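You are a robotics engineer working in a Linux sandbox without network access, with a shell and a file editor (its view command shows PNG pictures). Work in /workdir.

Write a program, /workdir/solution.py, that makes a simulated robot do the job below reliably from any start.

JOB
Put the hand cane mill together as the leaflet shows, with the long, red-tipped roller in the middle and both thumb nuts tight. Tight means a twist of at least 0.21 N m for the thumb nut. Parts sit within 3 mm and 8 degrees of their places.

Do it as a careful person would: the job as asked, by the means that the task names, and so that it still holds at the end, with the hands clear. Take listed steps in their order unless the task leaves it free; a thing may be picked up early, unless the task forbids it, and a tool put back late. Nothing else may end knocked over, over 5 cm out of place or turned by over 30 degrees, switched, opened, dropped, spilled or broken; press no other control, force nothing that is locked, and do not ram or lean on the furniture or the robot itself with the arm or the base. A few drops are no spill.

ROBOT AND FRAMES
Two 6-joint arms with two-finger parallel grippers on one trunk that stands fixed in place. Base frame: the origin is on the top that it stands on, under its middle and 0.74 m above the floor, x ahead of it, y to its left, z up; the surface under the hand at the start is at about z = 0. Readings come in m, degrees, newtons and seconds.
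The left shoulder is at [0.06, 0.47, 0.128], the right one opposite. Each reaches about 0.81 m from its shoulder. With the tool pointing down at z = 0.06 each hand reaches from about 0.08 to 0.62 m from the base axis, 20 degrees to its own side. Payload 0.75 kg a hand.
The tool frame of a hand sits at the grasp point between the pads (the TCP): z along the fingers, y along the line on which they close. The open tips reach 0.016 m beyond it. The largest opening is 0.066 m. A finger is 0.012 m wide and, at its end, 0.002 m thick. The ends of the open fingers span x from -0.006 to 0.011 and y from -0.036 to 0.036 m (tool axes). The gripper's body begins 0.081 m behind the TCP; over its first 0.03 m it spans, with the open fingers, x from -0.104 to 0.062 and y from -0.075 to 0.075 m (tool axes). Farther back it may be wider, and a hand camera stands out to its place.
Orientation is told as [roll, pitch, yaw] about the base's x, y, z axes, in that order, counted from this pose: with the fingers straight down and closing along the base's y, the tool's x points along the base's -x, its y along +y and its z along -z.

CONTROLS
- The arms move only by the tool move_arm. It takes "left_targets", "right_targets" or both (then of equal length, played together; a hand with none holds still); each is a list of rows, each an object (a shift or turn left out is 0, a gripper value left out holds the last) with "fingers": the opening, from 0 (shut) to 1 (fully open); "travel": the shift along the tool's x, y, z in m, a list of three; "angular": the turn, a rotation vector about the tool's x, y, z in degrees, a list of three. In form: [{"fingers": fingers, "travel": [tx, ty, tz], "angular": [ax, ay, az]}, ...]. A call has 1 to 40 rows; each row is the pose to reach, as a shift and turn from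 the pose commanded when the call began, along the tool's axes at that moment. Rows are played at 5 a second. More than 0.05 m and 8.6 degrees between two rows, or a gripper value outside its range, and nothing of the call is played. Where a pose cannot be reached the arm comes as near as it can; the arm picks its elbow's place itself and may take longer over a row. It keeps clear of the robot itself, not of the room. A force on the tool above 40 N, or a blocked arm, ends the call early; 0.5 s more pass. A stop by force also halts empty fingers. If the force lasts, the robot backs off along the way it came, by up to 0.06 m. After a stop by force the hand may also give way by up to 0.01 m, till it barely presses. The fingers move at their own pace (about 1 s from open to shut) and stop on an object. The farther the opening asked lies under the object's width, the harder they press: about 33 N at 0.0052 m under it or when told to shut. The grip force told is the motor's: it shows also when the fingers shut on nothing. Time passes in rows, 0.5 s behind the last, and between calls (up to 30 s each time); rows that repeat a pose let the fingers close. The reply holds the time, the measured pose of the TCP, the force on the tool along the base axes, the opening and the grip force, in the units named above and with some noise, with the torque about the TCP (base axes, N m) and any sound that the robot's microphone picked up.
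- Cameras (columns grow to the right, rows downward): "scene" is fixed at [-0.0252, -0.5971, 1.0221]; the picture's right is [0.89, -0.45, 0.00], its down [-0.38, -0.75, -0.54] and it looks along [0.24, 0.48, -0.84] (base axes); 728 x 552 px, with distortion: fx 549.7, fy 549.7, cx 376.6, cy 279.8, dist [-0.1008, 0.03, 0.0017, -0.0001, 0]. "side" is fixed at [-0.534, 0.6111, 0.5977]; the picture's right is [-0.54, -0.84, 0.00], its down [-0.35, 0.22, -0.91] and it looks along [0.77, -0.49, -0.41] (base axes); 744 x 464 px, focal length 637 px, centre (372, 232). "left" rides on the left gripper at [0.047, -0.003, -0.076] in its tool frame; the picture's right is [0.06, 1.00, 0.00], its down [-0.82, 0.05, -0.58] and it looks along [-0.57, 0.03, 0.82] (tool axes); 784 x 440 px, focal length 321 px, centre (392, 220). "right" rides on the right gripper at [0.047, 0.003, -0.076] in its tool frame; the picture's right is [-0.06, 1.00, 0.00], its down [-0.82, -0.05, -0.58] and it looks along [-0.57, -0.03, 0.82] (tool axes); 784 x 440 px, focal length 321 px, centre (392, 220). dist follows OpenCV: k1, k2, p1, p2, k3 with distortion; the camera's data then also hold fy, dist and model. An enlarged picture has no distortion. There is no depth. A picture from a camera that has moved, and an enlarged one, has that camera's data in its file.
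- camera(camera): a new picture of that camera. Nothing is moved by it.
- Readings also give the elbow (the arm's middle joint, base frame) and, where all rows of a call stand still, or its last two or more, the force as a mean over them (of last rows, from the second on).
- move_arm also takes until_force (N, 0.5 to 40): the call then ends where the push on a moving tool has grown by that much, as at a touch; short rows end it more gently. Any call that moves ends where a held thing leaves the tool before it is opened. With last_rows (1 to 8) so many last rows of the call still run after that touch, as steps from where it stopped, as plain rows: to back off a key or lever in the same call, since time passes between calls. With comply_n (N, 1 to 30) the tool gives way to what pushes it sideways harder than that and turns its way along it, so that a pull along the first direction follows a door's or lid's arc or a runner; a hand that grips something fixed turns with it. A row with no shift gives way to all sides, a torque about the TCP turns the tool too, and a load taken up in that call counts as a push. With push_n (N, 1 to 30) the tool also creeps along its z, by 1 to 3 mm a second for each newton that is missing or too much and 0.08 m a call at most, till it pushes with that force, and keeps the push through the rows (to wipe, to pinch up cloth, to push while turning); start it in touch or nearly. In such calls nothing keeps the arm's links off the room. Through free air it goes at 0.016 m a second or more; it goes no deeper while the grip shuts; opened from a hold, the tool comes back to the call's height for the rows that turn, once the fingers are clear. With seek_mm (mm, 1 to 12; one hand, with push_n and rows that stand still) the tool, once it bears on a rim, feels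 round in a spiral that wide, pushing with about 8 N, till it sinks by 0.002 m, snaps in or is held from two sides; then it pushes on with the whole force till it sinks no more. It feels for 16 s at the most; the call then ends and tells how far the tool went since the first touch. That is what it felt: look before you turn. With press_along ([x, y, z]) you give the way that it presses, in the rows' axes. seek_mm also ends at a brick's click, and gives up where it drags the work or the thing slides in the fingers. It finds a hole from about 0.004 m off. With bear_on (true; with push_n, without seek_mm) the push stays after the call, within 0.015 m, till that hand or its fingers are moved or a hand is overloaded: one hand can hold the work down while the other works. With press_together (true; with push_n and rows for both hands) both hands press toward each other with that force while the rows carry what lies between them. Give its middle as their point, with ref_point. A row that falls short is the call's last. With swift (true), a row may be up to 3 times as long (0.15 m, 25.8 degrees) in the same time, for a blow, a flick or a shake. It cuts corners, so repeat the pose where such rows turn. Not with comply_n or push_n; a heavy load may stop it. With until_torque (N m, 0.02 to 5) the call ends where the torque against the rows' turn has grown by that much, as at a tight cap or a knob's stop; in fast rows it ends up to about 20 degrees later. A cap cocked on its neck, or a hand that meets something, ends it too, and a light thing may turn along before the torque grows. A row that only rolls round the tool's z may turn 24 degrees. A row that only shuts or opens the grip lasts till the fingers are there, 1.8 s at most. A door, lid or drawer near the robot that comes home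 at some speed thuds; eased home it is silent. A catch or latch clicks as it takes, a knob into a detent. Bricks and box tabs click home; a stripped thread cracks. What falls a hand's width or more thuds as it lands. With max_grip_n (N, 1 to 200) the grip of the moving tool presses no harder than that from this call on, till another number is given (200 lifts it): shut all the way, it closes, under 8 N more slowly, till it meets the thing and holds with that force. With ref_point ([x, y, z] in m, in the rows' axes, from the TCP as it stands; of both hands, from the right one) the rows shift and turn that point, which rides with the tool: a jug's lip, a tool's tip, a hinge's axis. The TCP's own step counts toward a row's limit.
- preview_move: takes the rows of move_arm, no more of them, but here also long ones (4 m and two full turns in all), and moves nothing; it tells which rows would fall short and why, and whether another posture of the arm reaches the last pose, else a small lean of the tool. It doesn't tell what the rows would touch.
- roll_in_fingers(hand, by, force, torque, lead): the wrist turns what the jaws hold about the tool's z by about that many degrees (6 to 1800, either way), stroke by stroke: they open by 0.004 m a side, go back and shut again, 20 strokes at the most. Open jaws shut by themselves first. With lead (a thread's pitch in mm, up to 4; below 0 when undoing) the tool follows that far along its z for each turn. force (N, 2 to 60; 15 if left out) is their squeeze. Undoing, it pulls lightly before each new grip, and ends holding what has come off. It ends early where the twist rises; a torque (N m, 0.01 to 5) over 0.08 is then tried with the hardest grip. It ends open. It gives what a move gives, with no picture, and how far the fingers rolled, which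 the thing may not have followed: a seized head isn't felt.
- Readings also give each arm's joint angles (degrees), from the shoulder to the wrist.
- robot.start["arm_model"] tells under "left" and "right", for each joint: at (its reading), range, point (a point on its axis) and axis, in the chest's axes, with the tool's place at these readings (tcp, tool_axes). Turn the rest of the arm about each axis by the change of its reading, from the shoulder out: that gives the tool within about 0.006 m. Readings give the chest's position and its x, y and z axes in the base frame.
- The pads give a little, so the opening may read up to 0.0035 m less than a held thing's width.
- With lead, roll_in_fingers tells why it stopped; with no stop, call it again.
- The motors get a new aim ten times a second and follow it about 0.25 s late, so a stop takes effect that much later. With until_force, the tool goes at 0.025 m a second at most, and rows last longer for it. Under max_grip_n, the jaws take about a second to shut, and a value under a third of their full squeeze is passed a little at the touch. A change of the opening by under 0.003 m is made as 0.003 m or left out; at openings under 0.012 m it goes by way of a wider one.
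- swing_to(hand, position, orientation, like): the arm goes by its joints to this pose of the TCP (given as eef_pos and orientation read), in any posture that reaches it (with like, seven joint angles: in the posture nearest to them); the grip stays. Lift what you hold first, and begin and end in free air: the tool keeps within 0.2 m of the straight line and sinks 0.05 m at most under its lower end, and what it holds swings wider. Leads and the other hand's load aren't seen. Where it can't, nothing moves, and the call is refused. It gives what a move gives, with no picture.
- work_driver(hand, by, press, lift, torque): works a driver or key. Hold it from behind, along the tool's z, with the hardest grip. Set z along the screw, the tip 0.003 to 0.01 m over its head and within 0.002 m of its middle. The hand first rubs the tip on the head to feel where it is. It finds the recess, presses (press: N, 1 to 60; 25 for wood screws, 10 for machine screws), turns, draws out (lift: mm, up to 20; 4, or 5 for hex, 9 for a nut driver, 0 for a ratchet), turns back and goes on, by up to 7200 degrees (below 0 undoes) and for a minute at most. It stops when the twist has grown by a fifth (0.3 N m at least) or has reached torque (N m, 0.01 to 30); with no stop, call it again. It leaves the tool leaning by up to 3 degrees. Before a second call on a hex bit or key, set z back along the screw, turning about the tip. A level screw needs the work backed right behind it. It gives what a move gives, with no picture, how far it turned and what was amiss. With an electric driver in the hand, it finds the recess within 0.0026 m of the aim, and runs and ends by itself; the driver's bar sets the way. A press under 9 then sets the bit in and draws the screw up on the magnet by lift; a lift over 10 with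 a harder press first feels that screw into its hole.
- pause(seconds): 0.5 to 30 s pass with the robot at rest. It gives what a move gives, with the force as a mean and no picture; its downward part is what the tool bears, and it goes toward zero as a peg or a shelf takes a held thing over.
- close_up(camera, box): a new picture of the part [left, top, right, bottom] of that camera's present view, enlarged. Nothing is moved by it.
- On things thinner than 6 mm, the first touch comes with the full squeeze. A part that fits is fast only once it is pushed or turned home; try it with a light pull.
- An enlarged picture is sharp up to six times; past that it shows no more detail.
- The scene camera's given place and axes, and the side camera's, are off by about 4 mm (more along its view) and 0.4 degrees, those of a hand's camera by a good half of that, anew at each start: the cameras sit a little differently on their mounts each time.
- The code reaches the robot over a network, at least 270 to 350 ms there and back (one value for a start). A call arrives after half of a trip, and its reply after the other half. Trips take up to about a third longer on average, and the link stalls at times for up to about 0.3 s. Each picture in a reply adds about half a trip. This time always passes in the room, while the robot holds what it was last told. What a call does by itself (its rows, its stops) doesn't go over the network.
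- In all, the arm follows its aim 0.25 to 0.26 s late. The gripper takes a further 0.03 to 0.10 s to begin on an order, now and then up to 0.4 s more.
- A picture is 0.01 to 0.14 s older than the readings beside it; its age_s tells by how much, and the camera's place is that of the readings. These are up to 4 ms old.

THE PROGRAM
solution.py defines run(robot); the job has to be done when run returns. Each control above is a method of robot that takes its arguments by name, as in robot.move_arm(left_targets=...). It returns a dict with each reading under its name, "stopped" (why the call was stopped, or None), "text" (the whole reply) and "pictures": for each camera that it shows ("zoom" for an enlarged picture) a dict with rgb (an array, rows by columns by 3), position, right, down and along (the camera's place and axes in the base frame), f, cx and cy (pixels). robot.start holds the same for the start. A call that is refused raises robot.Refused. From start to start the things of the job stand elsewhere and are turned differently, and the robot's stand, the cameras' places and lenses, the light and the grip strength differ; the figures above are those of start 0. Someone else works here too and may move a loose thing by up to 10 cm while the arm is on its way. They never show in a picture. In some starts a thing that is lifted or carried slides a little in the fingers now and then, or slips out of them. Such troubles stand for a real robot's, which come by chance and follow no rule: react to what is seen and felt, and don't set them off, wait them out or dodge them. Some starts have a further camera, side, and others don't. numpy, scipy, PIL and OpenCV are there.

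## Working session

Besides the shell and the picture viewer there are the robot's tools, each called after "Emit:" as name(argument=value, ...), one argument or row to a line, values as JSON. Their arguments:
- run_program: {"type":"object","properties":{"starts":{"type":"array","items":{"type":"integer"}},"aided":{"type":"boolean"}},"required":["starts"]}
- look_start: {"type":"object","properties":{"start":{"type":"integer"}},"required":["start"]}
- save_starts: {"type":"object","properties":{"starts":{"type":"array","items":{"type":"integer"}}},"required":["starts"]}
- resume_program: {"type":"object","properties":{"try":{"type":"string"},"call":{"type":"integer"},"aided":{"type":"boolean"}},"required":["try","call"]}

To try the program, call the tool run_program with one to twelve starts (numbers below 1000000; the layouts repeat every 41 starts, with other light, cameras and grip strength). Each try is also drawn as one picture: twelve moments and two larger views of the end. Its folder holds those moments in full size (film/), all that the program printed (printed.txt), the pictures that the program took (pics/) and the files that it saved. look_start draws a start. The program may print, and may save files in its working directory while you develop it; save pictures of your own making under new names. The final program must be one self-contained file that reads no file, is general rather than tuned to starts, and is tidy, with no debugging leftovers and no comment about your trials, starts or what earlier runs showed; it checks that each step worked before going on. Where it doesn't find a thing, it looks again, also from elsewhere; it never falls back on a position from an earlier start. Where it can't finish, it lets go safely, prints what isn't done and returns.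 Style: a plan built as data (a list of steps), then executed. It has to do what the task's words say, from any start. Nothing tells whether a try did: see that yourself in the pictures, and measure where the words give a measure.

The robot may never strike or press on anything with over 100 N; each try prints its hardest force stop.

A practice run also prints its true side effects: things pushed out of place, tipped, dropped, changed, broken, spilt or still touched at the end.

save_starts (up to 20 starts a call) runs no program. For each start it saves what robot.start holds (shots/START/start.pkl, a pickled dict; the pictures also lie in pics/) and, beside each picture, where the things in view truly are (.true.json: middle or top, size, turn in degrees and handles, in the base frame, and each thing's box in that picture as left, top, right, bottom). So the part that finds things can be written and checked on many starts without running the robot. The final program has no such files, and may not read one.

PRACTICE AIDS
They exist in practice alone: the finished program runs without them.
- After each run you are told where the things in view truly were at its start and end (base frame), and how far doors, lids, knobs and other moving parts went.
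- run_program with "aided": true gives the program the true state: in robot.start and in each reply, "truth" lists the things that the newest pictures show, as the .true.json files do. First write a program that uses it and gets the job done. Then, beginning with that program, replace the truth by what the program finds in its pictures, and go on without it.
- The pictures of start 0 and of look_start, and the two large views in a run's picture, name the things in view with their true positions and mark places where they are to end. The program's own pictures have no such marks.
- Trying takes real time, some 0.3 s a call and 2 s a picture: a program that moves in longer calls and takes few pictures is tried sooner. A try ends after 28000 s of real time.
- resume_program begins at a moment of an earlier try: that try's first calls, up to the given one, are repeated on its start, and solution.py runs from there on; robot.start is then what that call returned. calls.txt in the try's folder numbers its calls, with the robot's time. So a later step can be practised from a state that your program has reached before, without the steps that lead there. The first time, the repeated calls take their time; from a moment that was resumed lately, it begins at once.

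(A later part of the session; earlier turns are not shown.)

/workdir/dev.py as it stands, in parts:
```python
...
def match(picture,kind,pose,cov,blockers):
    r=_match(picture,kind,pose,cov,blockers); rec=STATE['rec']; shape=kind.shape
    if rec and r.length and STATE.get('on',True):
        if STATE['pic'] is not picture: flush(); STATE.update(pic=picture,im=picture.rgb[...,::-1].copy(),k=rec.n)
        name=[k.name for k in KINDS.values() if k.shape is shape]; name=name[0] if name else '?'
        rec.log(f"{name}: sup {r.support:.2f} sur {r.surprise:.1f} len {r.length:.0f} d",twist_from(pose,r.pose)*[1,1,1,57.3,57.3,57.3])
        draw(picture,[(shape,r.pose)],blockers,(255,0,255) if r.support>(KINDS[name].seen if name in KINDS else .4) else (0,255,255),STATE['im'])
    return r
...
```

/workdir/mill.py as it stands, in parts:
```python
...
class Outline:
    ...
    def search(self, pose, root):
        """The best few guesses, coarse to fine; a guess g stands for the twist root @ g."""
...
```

Emit:
run_program(
  starts=[3,1,6,2,16,13],
)

```text
start 3: the program ran to its end; ended at 1794 s after 697 calls; force stops 0; side effects: none; picture: runs/035_start3/film.png
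truly, at the start (base frame, m): bronze bush middle [0.337, 0.299, 0.009], turned -28.0 degrees; short roller middle [0.51, 0.262, 0.064], turned -41.0 degrees; gear middle [0.114, -0.116, 0.011], turned -138.0 degrees; bronze bush middle [0.1, -0.031, 0.009], turned 95.0 degrees; long roller middle [0.29, 0.158, 0.075], turned 177.0 degrees; gear middle [0.382, -0.231, 0.011], turned -100.0 degrees; bronze bush middle [0.191, 0.099, 0.009], turned 44.0 degrees; short roller middle [0.277, 0.445, 0.064], turned 122.0 degrees; gear middle [0.187, -0.405, 0.011], turned -5.0 degrees; spacer tube middle [0.425, 0.175, 0.062], turned -90.0 degrees; spacer tube middle [0.425, 0.125, 0.062], turned -90.0 degrees; bridge plate middle [0.434, -0.048, 0.006], turned -79.0 degrees; crank middle [0.194, -0.053, 0.037], turned 77.0 degrees; thumb nut middle [0.197, -0.198, 0.009], turned -109.0 degrees; thumb nut middle [0.46, -0.384, 0.009], turned -144.0 degrees; draining block middle [0.425, 0.265, 0.02], turned -90.0 degrees
truly, at the end (base frame, m): bronze bush middle [0.301, -0.001, 0.118], turned -65.0 degrees; short roller middle [0.3, -0.099, 0.084], turned -122.0 degrees; gear middle [0.301, -0.099, 0.138], turned 118.0 degrees; bronze bush middle [0.301, -0.099, 0.118], turned -145.0 degrees; long roller middle [0.3, -0.05, 0.095], turned 158.0 degrees; gear middle [0.3, -0.05, 0.138], turned -18.0 degrees; bronze bush middle [0.3, -0.05, 0.118], turned -25.0 degrees; short roller middle [0.3, -0.001, 0.084], turned 120.0 degrees; gear middle [0.3, 0.0, 0.138], turned -179.0 degrees; spacer tube middle [0.3, -0.155, 0.07], turned -127.0 degrees; spacer tube middle [0.3, 0.054, 0.07], turned -112.0 degrees; bridge plate middle [0.301, -0.05, 0.115], turned -90.0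 degrees; crank middle [0.307, -0.102, 0.184], turned -82.0 degrees; thumb nut middle [0.3, 0.055, 0.13], turned -154.0 degrees; thumb nut middle [0.3, -0.155, 0.13], turned -110.0 degrees
DONE
697 calls cpu 97

start 1: the program ran to its end; ended at 1738 s after 675 calls; force stops 0; side effects: none; picture: runs/035_start1/film.png
truly, at the start (base frame, m): bronze bush middle [0.18, 0.163, 0.009], turned 107.0 degrees; short roller middle [0.537, 0.328, 0.024], turned -96.0 degrees; gear middle [0.43, -0.239, 0.011], turned 128.0 degrees; bronze bush middle [0.302, 0.335, 0.009], turned 151.0 degrees; long roller middle [0.217, 0.093, 0.075], turned -71.0 degrees; gear middle [0.096, -0.22, 0.011], turned -125.0 degrees; bronze bush middle [0.169, 0.006, 0.009], turned -147.0 degrees; short roller middle [0.558, 0.375, 0.064], turned 158.0 degrees; gear middle [0.348, -0.359, 0.011], turned -169.0 degrees; spacer tube middle [0.407, 0.188, 0.062], turned -92.0 degrees; spacer tube middle [0.405, 0.138, 0.062], turned -92.0 degrees; bridge plate middle [0.399, -0.041, 0.006], turned -89.0 degrees; crank middle [0.479, -0.386, 0.037], turned 172.0 degrees; thumb nut middle [0.347, -0.24, 0.009], turned 79.0 degrees; thumb nut middle [0.226, -0.261, 0.009], turned 158.0 degrees; draining block middle [0.411, 0.278, 0.02], turned -92.0 degrees
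truly, at the end (base frame, m): bronze bush middle [0.18, 0.163, 0.009], turned 107.0 degrees; short roller middle [0.439, -0.001, 0.024], turned 0.0 degrees; gear middle [0.43, -0.239, 0.011], turned 128.0 degrees; bronze bush middle [0.302, 0.335, 0.009], turned 151.0 degrees; long roller middle [0.3, -0.05, 0.095], turned -73.0 degrees; gear middle [0.096, -0.22, 0.011], turned -125.0 degrees; bronze bush middle [0.169, 0.006, 0.009], turned -147.0 degrees; short roller middle [0.3, 0.0, 0.084], turned 105.0 degrees; gear middle [0.348, -0.359, 0.011], turned -169.0 degrees; spacer tube middle [0.407, 0.188, 0.062], turned -92.0 degrees; spacer tube middle [0.405, 0.138, 0.062], turned -92.0 degrees; bridge plate middle [0.371, -0.52, 0.006], turned -180.0 degrees; crank middle [0.479, -0.386, 0.037], turned 172.0 degrees; thumb nut middle [0.347, -0.24, 0.009], turned 79.0 degrees; thumb nut middle [0.226, -0.261, 0.009], turned 158.0 degrees
Trying to fit the right roller: the short roller is not where it was
Trying to fit the right roller: cannot find a short roller
Trying to fit the right roller: cannot find a short roller
Trying to fit the right roller: cannot find a short roller
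Trying to fit the right roller: cannot find a short roller
Trying to fit the right roller: cannot find a short roller
Trying to fit the right roller: cannot find a short roller
NOT DONE fit the right roller
675 calls cpu 239

start 6: the program ran to its end; ended at 2715 s after 1017 calls; force stops 0; side effects: none; picture: runs/035_start6/film.png
truly, at the start (base frame, m): bronze bush middle [0.142, 0.012, 0.009], turned -48.0 degrees; short roller middle [0.547, 0.357, 0.024], turned -89.0 degrees; gear middle [0.28, -0.326, 0.011], turned 21.0 degrees; bronze bush middle [0.192, 0.446, 0.009], turned -66.0 degrees; long roller middle [0.293, 0.175, 0.024], turned 97.0 degrees; gear middle [0.176, -0.273, 0.011], turned -17.0 degrees; bronze bush middle [0.508, 0.279, 0.009], turned -50.0 degrees; short roller middle [0.577, 0.402, 0.064], turned -125.0 degrees; gear middle [0.349, -0.484, 0.011], turned 93.0 degrees; spacer tube middle [0.425, 0.225, 0.062], turned -90.0 degrees; spacer tube middle [0.425, 0.175, 0.062], turned -90.0 degrees; bridge plate middle [0.47, -0.045, 0.006], turned -99.0 degrees; crank middle [0.512, -0.317, 0.037], turned -156.0 degrees; thumb nut middle [0.203, 0.068, 0.009], turned 132.0 degrees; thumb nut middle [0.208, -0.36, 0.009], turned 68.0 degrees; draining block middle [0.425, 0.315, 0.02], turned -90.0 degrees
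truly, at the end (base frame, m): bronze bush middle [0.3, 0.049, 0.118], turned 49.0 degrees; short roller middle [0.3, -0.05, 0.084], turned 135.0 degrees; gear middle [0.3, 0.05, 0.138], turned 60.0 degrees; bronze bush middle [0.3, -0.05, 0.118], turned -146.0 degrees; long roller middle [0.3, 0.0, 0.095], turned 92.0 degrees; gear middle [0.3, -0.049, 0.138], turned -44.0 degrees; bronze bush middle [0.3, 0.0, 0.118], turned -83.0 degrees; short roller middle [0.3, 0.049, 0.084], turned -180.0 degrees; gear middle [0.3, 0.0, 0.138], turned 159.0 degrees; spacer tube middle [0.3, -0.105, 0.07], turned -127.0 degrees; spacer tube middle [0.3, 0.105, 0.07], turned -129.0 degrees; bridge plate middle [0.299, -0.001, 0.115], turned -90.0 degrees; crank middle [0.301, -0.054, 0.183], turned -88.0 degrees; thumb nut middle [0.3, 0.105, 0.13], turned -110.0 degrees; thumb nut middle [0.3, -0.105, 0.13], turned 71.0 degrees; draining block middle [0.425, 0.315, 0.02], turned -90.0 degrees
Trying to fit the middle roller: left arm stopped: stopped in row 10 (left hand): the held thing left the tool; the commanded pose is now the measured one
Trying to fit the right bush: left arm stopped: out of reach
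Trying to fit the right bush: left arm stopped: out of reach
Trying to fit the right bush: left arm stopped: out of reach
Trying to fit the right bush: left arm stopped: out of reach
Trying to fit the right bush: left arm stopped: out of reach
Trying to look the mill over: cannot see the middle gear in place
Trying to look the mill over: cannot see the middle gear in place
Trying to look the mill over: cannot see the middle gear in place
Trying to look the mill over: cannot see the middle gear in place
Trying to look the mill over: cannot see the middle gear in place
Trying to look the mill over: cannot see the middle gear in place
Trying to look the mill over: cannot see the middle gear in place
NOT DONE look the mill over
1017 calls cpu 144

start 2: the program ran to its end; ended at 1912 s after 739 calls; force stops 0; side effects: none; picture: runs/035_start2/film.png
truly, at the start (base frame, m): bronze bush middle [0.415, 0.315, 0.009], turned 77.0 degrees; short roller middle [0.561, 0.412, 0.064], turned -6.0 degrees; gear middle [0.227, -0.045, 0.011], turned 73.0 degrees; bronze bush middle [0.283, 0.347, 0.009], turned -38.0 degrees; long roller middle [0.257, 0.477, 0.024], turned -67.0 degrees; gear middle [0.331, -0.084, 0.011], turned 78.0 degrees; bronze bush middle [0.205, 0.496, 0.012], turned -131.0 degrees; short roller middle [0.282, 0.582, 0.064], turned -14.0 degrees; gear middle [0.481, 0.017, 0.011], turned -116.0 degrees; spacer tube middle [0.406, 0.432, 0.062], turned -85.0 degrees; spacer tube middle [0.411, 0.382, 0.062], turned -85.0 degrees; bridge plate middle [0.143, 0.193, 0.006], turned -86.0 degrees; crank middle [0.469, -0.199, 0.037], turned 112.0 degrees; thumb nut middle [0.192, 0.029, 0.009], turned -5.0 degrees; thumb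 nut middle [0.041, -0.25, 0.009], turned -81.0 degrees; draining block middle [0.399, 0.522, 0.02], turned -85.0 degrees
truly, at the end (base frame, m): short roller middle [0.3, 0.2, 0.084], turned -106.0 degrees; gear middle [0.301, 0.15, 0.138], turned 90.0 degrees; bronze bush middle [0.3, 0.2, 0.118], turned -51.0 degrees; long roller middle [0.301, 0.15, 0.095], turned 90.0 degrees; gear middle [0.3, 0.199, 0.138], turned 74.0 degrees; bronze bush middle [0.3, 0.101, 0.118], turned -139.0 degrees; short roller middle [0.3, 0.101, 0.084], turned -107.0 degrees; gear middle [0.3, 0.1, 0.138], turned -167.0 degrees; spacer tube middle [0.3, 0.045, 0.07], turned -128.0 degrees; bridge plate middle [0.301, 0.151, 0.115], turned -90.0 degrees; crank middle [0.301, 0.096, 0.183], turned -90.0 degrees; thumb nut middle [0.3, 0.255, 0.13], turned -15.0 degrees; thumb nut middle [0.3, 0.045, 0.13], turned 55.0 degrees; draining block middle [0.399, 0.522, 0.02], turned -85.0 degrees
Trying to fit the left roller: the short roller is not where it was
Trying to look the mill over: cannot see the right thumb nut in place
DONE
739 calls cpu 107

start 16: the program ran to its end; ended at 2242 s after 870 calls; force stops 0; side effects: none; picture: runs/035_start16/film.png
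truly, at the start (base frame, m): bronze bush middle [0.229, 0.269, 0.009], turned -132.0 degrees; short roller middle [0.251, 0.192, 0.064], turned 155.0 degrees; gear middle [0.029, -0.093, 0.011], turned 113.0 degrees; bronze bush middle [0.22, 0.116, 0.009], turned 87.0 degrees; long roller middle [0.234, 0.047, 0.075], turned -95.0 degrees; gear middle [0.078, -0.236, 0.011], turned -46.0 degrees; bronze bush middle [0.139, 0.306, 0.009], turned 146.0 degrees; short roller middle [0.24, 0.406, 0.064], turned -175.0 degrees; gear middle [0.211, -0.642, 0.011], turned -151.0 degrees; spacer tube middle [0.34, 0.053, 0.062], turned -90.0 degrees; spacer tube middle [0.34, 0.003, 0.062], turned -90.0 degrees; bridge plate middle [0.382, -0.189, 0.006], turned -88.0 degrees; crank middle [0.31, -0.422, 0.037], turned -90.0 degrees; thumb nut middle [0.25, -0.363, 0.009], turned 125.0 degrees; thumb nut middle [0.385, -0.415, 0.009], turned -79.0 degrees; draining block middle [0.34, 0.143, 0.02], turned -90.0 degrees
truly, at the end (base frame, m): bronze bush middle [0.2, -0.1, 0.118], turned 167.0 degrees; short roller middle [0.2, -0.1, 0.084], turned 76.0 degrees; gear middle [0.2, -0.199, 0.138], turned 88.0 degrees; bronze bush middle [0.201, -0.149, 0.118], turned 48.0 degrees; long roller middle [0.2, -0.15, 0.095], turned -31.0 degrees; gear middle [0.2, -0.15, 0.138], turned -39.0 degrees; bronze bush middle [0.2, -0.199, 0.118], turned 109.0 degrees; short roller middle [0.2, -0.199, 0.084], turned 148.0 degrees; gear middle [0.2, -0.1, 0.138], turned -44.0 degrees; spacer tube middle [0.2, -0.255, 0.07], turned -98.0 degrees; spacer tube middle [0.2, -0.045, 0.07], turned -51.0 degrees; bridge plate middle [0.201, -0.15, 0.115], turned -90.0 degrees; crank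 middle [0.199, -0.203, 0.184], turned -91.0 degrees; thumb nut middle [0.2, -0.255, 0.13], turned 56.0 degrees; thumb nut middle [0.2, -0.045, 0.13], turned -34.0 degrees
Trying to look the mill over: cannot see the middle gear in place
Trying to look the mill over: cannot see the middle gear in place
Trying to look the mill over: cannot see the middle gear in place
Trying to look the mill over: cannot see the middle gear in place
Trying to look the mill over: cannot see the middle gear in place
Trying to look the mill over: cannot see the middle gear in place
Trying to look the mill over: cannot see the middle gear in place
NOT DONE look the mill over
870 calls cpu 109

start 13: the program ran to its end; ended at 3012 s after 1135 calls; force stops 0; side effects: none; picture: runs/035_start13/film.png
truly, at the start (base frame, m): bronze bush middle [0.4, 0.238, 0.009], turned 68.0 degrees; short roller middle [0.256, 0.14, 0.064], turned 72.0 degrees; gear middle [0.373, -0.335, 0.011], turned -40.0 degrees; bronze bush middle [0.158, 0.363, 0.009], turned -162.0 degrees; long roller middle [0.12, 0.079, 0.075], turned -32.0 degrees; gear middle [0.087, -0.072, 0.011], turned -90.0 degrees; bronze bush middle [0.11, 0.276, 0.009], turned -158.0 degrees; short roller middle [0.451, 0.393, 0.024], turned -91.0 degrees; gear middle [0.262, -0.458, 0.011], turned -2.0 degrees; spacer tube middle [0.325, 0.175, 0.062], turned -90.0 degrees; spacer tube middle [0.325, 0.125, 0.062], turned -90.0 degrees; bridge plate middle [0.372, -0.064, 0.006], turned -89.0 degrees; crank middle [0.022, -0.28, 0.037], turned 147.0 degrees; thumb nut middle [0.293, 0.041, 0.009], turned -18.0 degrees; thumb nut middle [0.347, -0.235, 0.009], turned -3.0 degrees; draining block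 middle [0.325, 0.265, 0.02], turned -90.0 degrees
truly, at the end (base frame, m): short roller middle [0.2, 0.0, 0.084], turned -28.0 degrees; gear middle [0.199, -0.05, 0.138], turned 30.0 degrees; long roller middle [0.2, -0.05, 0.095], turned 30.0 degrees; gear middle [0.087, -0.072, 0.011], turned -90.0 degrees; bronze bush middle [0.2, -0.099, 0.118], turned 145.0 degrees; short roller middle [0.2, -0.099, 0.084], turned -1.0 degrees; gear middle [0.2, 0.0, 0.138], turned 33.0 degrees; spacer tube middle [0.199, -0.155, 0.07], turned 8.0 degrees; spacer tube middle [0.2, 0.055, 0.07], turned -101.0 degrees; bridge plate middle [0.199, -0.051, 0.115], turned -90.0 degrees; crank middle [0.022, -0.28, 0.037], turned 147.0 degrees; thumb nut middle [0.2, 0.055, 0.13], turned 117.0 degrees; thumb nut middle [0.2, -0.155, 0.13], turned 27.0 degrees; draining block middle [0.325, 0.266, 0.02], turned -90.0 degrees
Trying to fit the middle roller: the long roller does not sit as it should
Trying to fit the right roller: the short roller is not where it was
Trying to fit the right spacer tube: the spacer tube is not where it was
Trying to fit the right spacer tube: the spacer tube is not where it was
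Trying to fit the left bush: left arm stopped: out of reach
Trying to fit the left bush: left arm stopped: out of reach
Trying to fit the right gear: cannot get at a gear
Trying to fit the right gear: cannot get at a gear
Trying to fit the right gear: cannot get at a gear
Trying to fit the right gear: cannot get at a gear
Trying to fit the right gear: cannot get at a gear
Trying to fit the right gear: cannot get at a gear
Trying to fit the right gear: cannot get at a gear
NOT DONE fit the right gear
1135 calls cpu 213
```

```bash
cd /workdir
cat > lg.py <<'EOF'
import sys,glob,re
run=glob.glob(f'/workdir/runs/{sys.argv[1]}*')[0]; L=open(run+'/log.txt').read().split('\n')
a=sys.argv[2]; b=sys.argv[3] if len(sys.argv)>3 else a; pat=sys.argv[4] if len(sys.argv)>4 else '^   [A-Z>]'
on=False; n=''
for l in L:
    m=re.match(r'   STEP (\d+)',l)
    if m: on=int(a)<=int(m[1])<=int(b)
    m=re.match(r'(\d+) \[',l)
    if m: n=m[1]; l=re.sub(r' \[[\d.+]+\]','',l,1)
    if on and re.search(pat,l): print(n if l[:1]==' ' else '',re.sub(r' +',' ',l)[:int(sys.argv[5]) if len(sys.argv)>5 else 170])
EOF
python3 lg.py 035_start1/ 5 5 '^   (CHOOSE|LOAD|FORGET|ADD|CANDS|>|SEATED)' | head -30; echo; python3 lg.py 035_start6/ 3 5 '^   (CHOOSE|LOAD|FORGET|ADD|CANDS|>|SEATED)'
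```

```text
Traceback (most recent call last):
  File "/workdir/lg.py", line 2, in <module>
    run=glob.glob(f'/workdir/runs/{sys.argv[1]}*')[0]; L=open(run+'/log.txt').read().split('\n')
                                                         ~~~~^^^^^^^^^^^^^^^^
NotADirectoryError: [Errno 20] Not a directory: '/workdir/runs/035_start1/log.txt/log.txt'
Traceback (most recent call last):
  File "/workdir/lg.py", line 2, in <module>
    run=glob.glob(f'/workdir/runs/{sys.argv[1]}*')[0]; L=open(run+'/log.txt').read().split('\n')
                                                         ~~~~^^^^^^^^^^^^^^^^
NotADirectoryError: [Errno 20] Not a directory: '/workdir/runs/035_start6/log.txt/log.txt'
```

```bash
cd /workdir && sed -i "s#run=glob.glob(f'/workdir/runs/{sys.argv\[1\]}\*')\[0\]#run='/workdir/runs/%03d_start%s'%(int(sys.argv[1].split('_')[0]),sys.argv[1].split('_')[1])#" lg.py && cat > wall.py <<'EOF'
import sys,glob,re,os,time,collections
for d in sorted(glob.glob(f'/workdir/runs/{sys.argv[1]}*')):
    T=collections.Counter(); N=collections.Counter(); own=0
    for l in open(d+'/log.txt'):
        m=re.match(r'\d+ \[([\d.]+)\+([\d.]+)\] (\w+)',l)
        if m: own+=float(m[1]); T[m[3]]+=float(m[2]); N[m[3]]+=1
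    print(d[-11:],'own',round(own),{k:(N[k],round(T[k])) for k in T},time.strftime('%H:%M',time.gmtime(os.path.getmtime(d+'/ck_1.pkl'))),time.strftime('%H:%M',time.gmtime(os.path.getmtime(d+'/log.txt'))))
EOF
python3 wall.py 035; python3 lg.py 35_1 5 5 '^   (CHOOSE|LOAD|FORGET|ADD|CANDS|>|SEATED)' | head -24; echo; python3 lg.py 35_6 3 5 '^   (CHOOSE|LOAD|FORGET|ADD|CANDS|>|SEATED)'
```

```text
/035_start1 own 308 {'swing_to': (2, 2), 'move_arm': (288, 1471), 'camera': (199, 251), 'close_up': (179, 249), 'pause': (7, 18)} 10:17 10:42
035_start13 own 279 {'swing_to': (6, 8), 'move_arm': (750, 3662), 'camera': (255, 354), 'close_up': (111, 156), 'pause': (13, 43)} 10:18 11:18
035_start16 own 162 {'swing_to': (4, 4), 'move_arm': (629, 2451), 'camera': (178, 228), 'close_up': (52, 76), 'pause': (7, 15)} 10:13 10:53
/035_start2 own 148 {'swing_to': (4, 5), 'move_arm': (545, 2258), 'camera': (152, 205), 'close_up': (36, 54), 'pause': (2, 4)} 10:13 10:48
/035_start3 own 161 {'swing_to': (4, 5), 'move_arm': (521, 2114), 'camera': (140, 188), 'close_up': (32, 47)} 10:13 10:45
/035_start6 own 199 {'swing_to': (10, 12), 'move_arm': (735, 3106), 'camera': (203, 261), 'close_up': (56, 81), 'pause': (13, 27)} 10:13 11:05
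287  CHOOSE short roller [473. 334. 24.] 90/21 left angle 105 w 48 tilt 15
296  LOAD True [-1.06 1.52 -2.2 -0.18 -0.74 -0.08] gap 46.6
298  LOAD True [-1.23 1.58 -2.39 -0.1 -0.99 -0.05] gap 46.6
302  LOAD True [-1.75 1.51 -2.47 0.06 -1.35 0. ] gap 47.0
308  CHOOSE short roller [439. 64. 24.] 90/-0 right angle 45 w 14 tilt 45
316  FORGET short roller [439. 64. 24.]
316  > Trying to fit the right roller: the short roller is not where it was
331  CANDS sro90(439,-2)=0.29 sro90(439,25)=0.23 sro90(439,25)=0.22 sro0(329,-30)=0.13 sro0(331,8)=0.12 sro0(337,24)=0.08 cpu 123
365  CANDS sro90(439,-2)=0.40 sro90(439,23)=0.30 sro90(528,-121)=0.23 sro90(531,-99)=0.19 sro0(401,166)=0.13 sro90(538,-134)=0.12 sro0(489,-752)=0.11 sro0(449,-752)=0.10 sro0
378  CANDS sro90(439,-1)=0.29 sro90(439,24)=0.26 sro90(439,26)=0.25 sro0(399,-2)=0.09 sro0(441,31)=0.07 sro0(453,-28)=0.07 cpu 139
390  CANDS sro90(534,-150)=0.23 sro90(530,-124)=0.19 sro90(520,-137)=0.19 sro0(552,-131)=0.17 sro0(543,-145)=0.12 sro0(558,-183)=0.11 cpu 141
390  > Trying to fit the right roller: cannot find a short roller
425  CANDS sro90(439,0)=0.36 sro90(439,-2)=0.36 sro90(519,-119)=0.22 sro90(536,-139)=0.19 sro90(513,-155)=0.16 sro0(415,178)=0.14 sro0(403,166)=0.13 sro0(449,-752)=0.12 sro0(
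438  CANDS sro90(439,-2)=0.28 sro90(439,25)=0.23 sro90(437,40)=0.15 sro0(438,14)=0.10 sro0(450,-2)=0.08 sro0(447,32)=0.07 cpu 159
450  CANDS sro90(528,-149)=0.23 sro90(532,-177)=0.22 sro90(526,-123)=0.21 sro0(553,-177)=0.15 sro0(567,-161)=0.13 sro0(519,-173)=0.11 cpu 161
450  > Trying to fit the right roller: cannot find a short roller
484  CANDS sro90(439,-0)=0.35 sro90(519,-119)=0.23 sro90(444,11)=0.22 sro90(536,-139)=0.18 sro0(322,42)=0.17 sro90(513,-155)=0.16 sro0(401,166)=0.13 sro0(449,-752)=0.12 sro0(
497  CANDS sro90(439,-2)=0.29 sro90(439,25)=0.24 sro90(439,42)=0.16 sro0(441,14)=0.10 sro0(455,-28)=0.08 sro0(443,33)=0.07 cpu 179
509  CANDS sro90(527,-147)=0.25 sro90(526,-123)=0.23 sro90(546,-126)=0.21 sro0(553,-177)=0.15 sro0(521,-181)=0.12 sro0(539,-179)=0.06 cpu 180
509  > Trying to fit the right roller: cannot find a short roller
543  CANDS sro90(440,-0)=0.44 sro90(519,-119)=0.23 sro90(536,-139)=0.18 sro90(448,5)=0.18 sro90(513,-155)=0.17 sro0(503,-768)=0.13 sro0(415,178)=0.13 sro0(329,54)=0.13 sro0(4
556  CANDS sro90(439,-1)=0.29 sro90(439,25)=0.26 sro90(437,12)=0.22 sro0(443,4)=0.08 sro0(454,-30)=0.07 sro0(446,32)=0.07 cpu 199
568  CANDS sro90(526,-123)=0.21 sro90(528,-149)=0.21 sro0(555,-177)=0.14 sro0(519,-175)=0.14 sro0(567,-161)=0.12 sro90(542,-128)=0.12 cpu 200
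568  > Trying to fit the right roller: cannot find a short roller

117  CHOOSE long roller [366. 183. 24.] 90/29 left angle 105 w 48 tilt 15
127  LOAD True [ 1.34 -0.32 0.36 -0.62 0.3 -0.03] gap 46.5
129  LOAD True [ 1.33 -0.31 0.31 -0.59 0.29 0.11] gap 46.5
133  LOAD True [ 1.19 -0.23 0.28 -0.59 0.3 0.33] gap 46.5
139  CHOOSE long roller [196. 310. 24.] 90/90 left angle 45 w 14 tilt 45
149  LOAD True [-2.64 2.75 0.07 -0.98 -0.49 1.36] gap 13.4
150  > Trying to fit the middle roller: left arm stopped: stopped in row 10 (left hand): the held thing left the tool; the commanded pose is now the measured one
151  FORGET long roller [197. 311. 55.]
166  CANDS lro90(279,311)=0.38 lro90(232,310)=0.32 lro90(233,312)=0.30 lro0(419,210)=0.12 lro0(410,226)=0.12 lro0(407,254)=0.09 cpu 77
166  ADD long roller [279. 311. 24.] 90/0
166  CHOOSE long roller [205. 309. 24.] 90/0 left angle 45 w 14 tilt 45
175  LOAD True [-0.84 1.91 1.74 0.63 0.98 -3.79] gap 13.3
177  LOAD True [ 0.87 1.09 3.79 13.31 20.07 -6.92] gap 13.4
182  LOAD False [ 0.87 1.09 3.79 13.31 20.07 -6.92] gap 13.4
185  LOAD True [ 6.78 -3.79 5.49 30.54 43.37 -9.93] gap 13.4
190  LOAD True [ 7. -3.96 5.12 30.67 43.25 -10.33] gap 13.4
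196  CHOOSE long roller [480. 520. -0.] 0/44 left angle 7 w 14 tilt 7
204  LOAD True [-0.49 1.31 0.9 -0.08 0.7 -0.91] gap 13.4
206  LOAD True [-0.26 1.01 0.92 -0.46 0.29 -0.85] gap 13.4
210  LOAD True [-0.18 1.01 0.81 -0.53 -0.27 0.02] gap 13.4
212  LOAD True [-0.21 0.98 0.87 -0.59 -0.35 -0.21] gap 13.4
222  SEATED [-0.2 0.1 -1.6] 0/-136
222  CHOOSE short roller [579. 401. 0.] 0/-3 left angle 0 w 14 tilt 0
232  LOAD True [0.39 0.32 3.5 0.35 1.09 0.07] gap 13.4
234  LOAD True [ 0.36 0.38 3.57 0.26 1.08 -0.07] gap 13.4
238  LOAD True [ 0.36 0.46 3.6 0.62 1.02 -0.1 ] gap 13.4
240  LOAD True [ 0.33 0.37 3.72 0.56 1.13 -0.38] gap 13.4
247  SEATED [0.6 0.1 1.1] 1/-60
247  CHOOSE short roller [483. 354. 24.] 90/-7 left angle 90 w 48 tilt 0
256  LOAD True [-0.8 0.75 -1.47 -0.19 -1.12 0.16] gap 46.8
258  LOAD True [-0.91 0.74 -1.54 -0.17 -1.04 0.42] gap 46.8
262  LOAD True [-0.91 0.77 -1.49 -0.13 -1.09 0.29] gap 46.8
268  CHOOSE short roller [225. 228. 24.] 90/120 left angle 45 w 14 tilt 45
277  LOAD True [-5.16 1.37 0.85 -0.16 -0.05 0.71] gap 13.4
279  LOAD True [ 2.33 -0.42 3.15 4.76 22.18 5.14] gap 13.4
284  LOAD True [ 6.76 -1.33 6.75 11.65 50.23 3.6 ] gap 13.4
287  LOAD True [ 6.97 -1.37 5.82 11.26 48.76 3.51] gap 13.4
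296  CHOOSE short roller [189. -31. -0.] 0/15 right angle 7 w 14 tilt 7
307  LOAD True [ 0.16 0.5 -1.83 -0.26 -0.41 -0.37] gap 13.4
309  LOAD True [ 0.09 0.48 -1.73 -0.36 -0.36 -0.55] gap 13.4
311  LOAD True [ 0.34 0.74 -2.07 -0.42 -0.26 -0.87] gap 13.4
313  LOAD True [ 0.36 0.49 -1.67 -0.26 -0.29 -0.48] gap 13.4
323  SEATED [ 0.3 -0.1 1.9] 1/-45/workdir/lg.py:9: DeprecationWarning: 'count' is passed as positional argument
  if m: n=m[1]; l=re.sub(r' \[[\d.+]+\]','',l,1)
/workdir/lg.py:9: DeprecationWarning: 'count' is passed as positional argument
  if m: n=m[1]; l=re.sub(r' \[[\d.+]+\]','',l,1)
```

```bash
cd /workdir && sed -i "s/,'',l,1)/,'',l,count=1)/" lg.py && python3 lg.py 35_1 5 5 'close_up|camera' | sed -n 6,18p | tr '\n' ';'; ls runs/035_start1/pics | sed -n '130,150p' | tr '\n' ' '; ls runs/035_start1 | tr '\n' ' '
```

```text
 316 camera t=None right ; 321 camera t=None right ; 322 close_up t=None right ; 324 camera t=None right ; 325 close_up t=None right ; 328 camera t=None scene ; 329 camera t=None side ; 330 close_up t=None scene ; 331 close_up t=None side ; 333 camera t=None left ; 335 camera t=None left ; 337 camera t=None left ; 340 camera t=None left ;145_zoom.png 148_scene.json 148_scene.png 149_side.json 149_side.png 150_zoom.json 150_zoom.png 151_zoom.json 151_zoom.png 153_left.json 153_left.png 154_zoom.json 154_zoom.png 156_left.json 156_left.png 157_zoom.json 157_zoom.png 160_scene.json 160_scene.png 161_side.json 161_side.png calls.txt ck_1.pkl ck_2.pkl ck_3.pkl ck_4.pkl ck_fail.pkl film film.png log.txt ov pics printed.txt solution.py 
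```

```bash
cd /workdir; wc -l src/*.py
```

```text
   95 src/1_frames.py
  346 src/2_shapes.py
  281 src/3_vision.py
  221 src/4_arms.py
  147 src/5_world.py
  106 src/6_search.py
  235 src/7_planning.py
  205 src/8_workplace.py
  411 src/9_job.py
 2047 total
```

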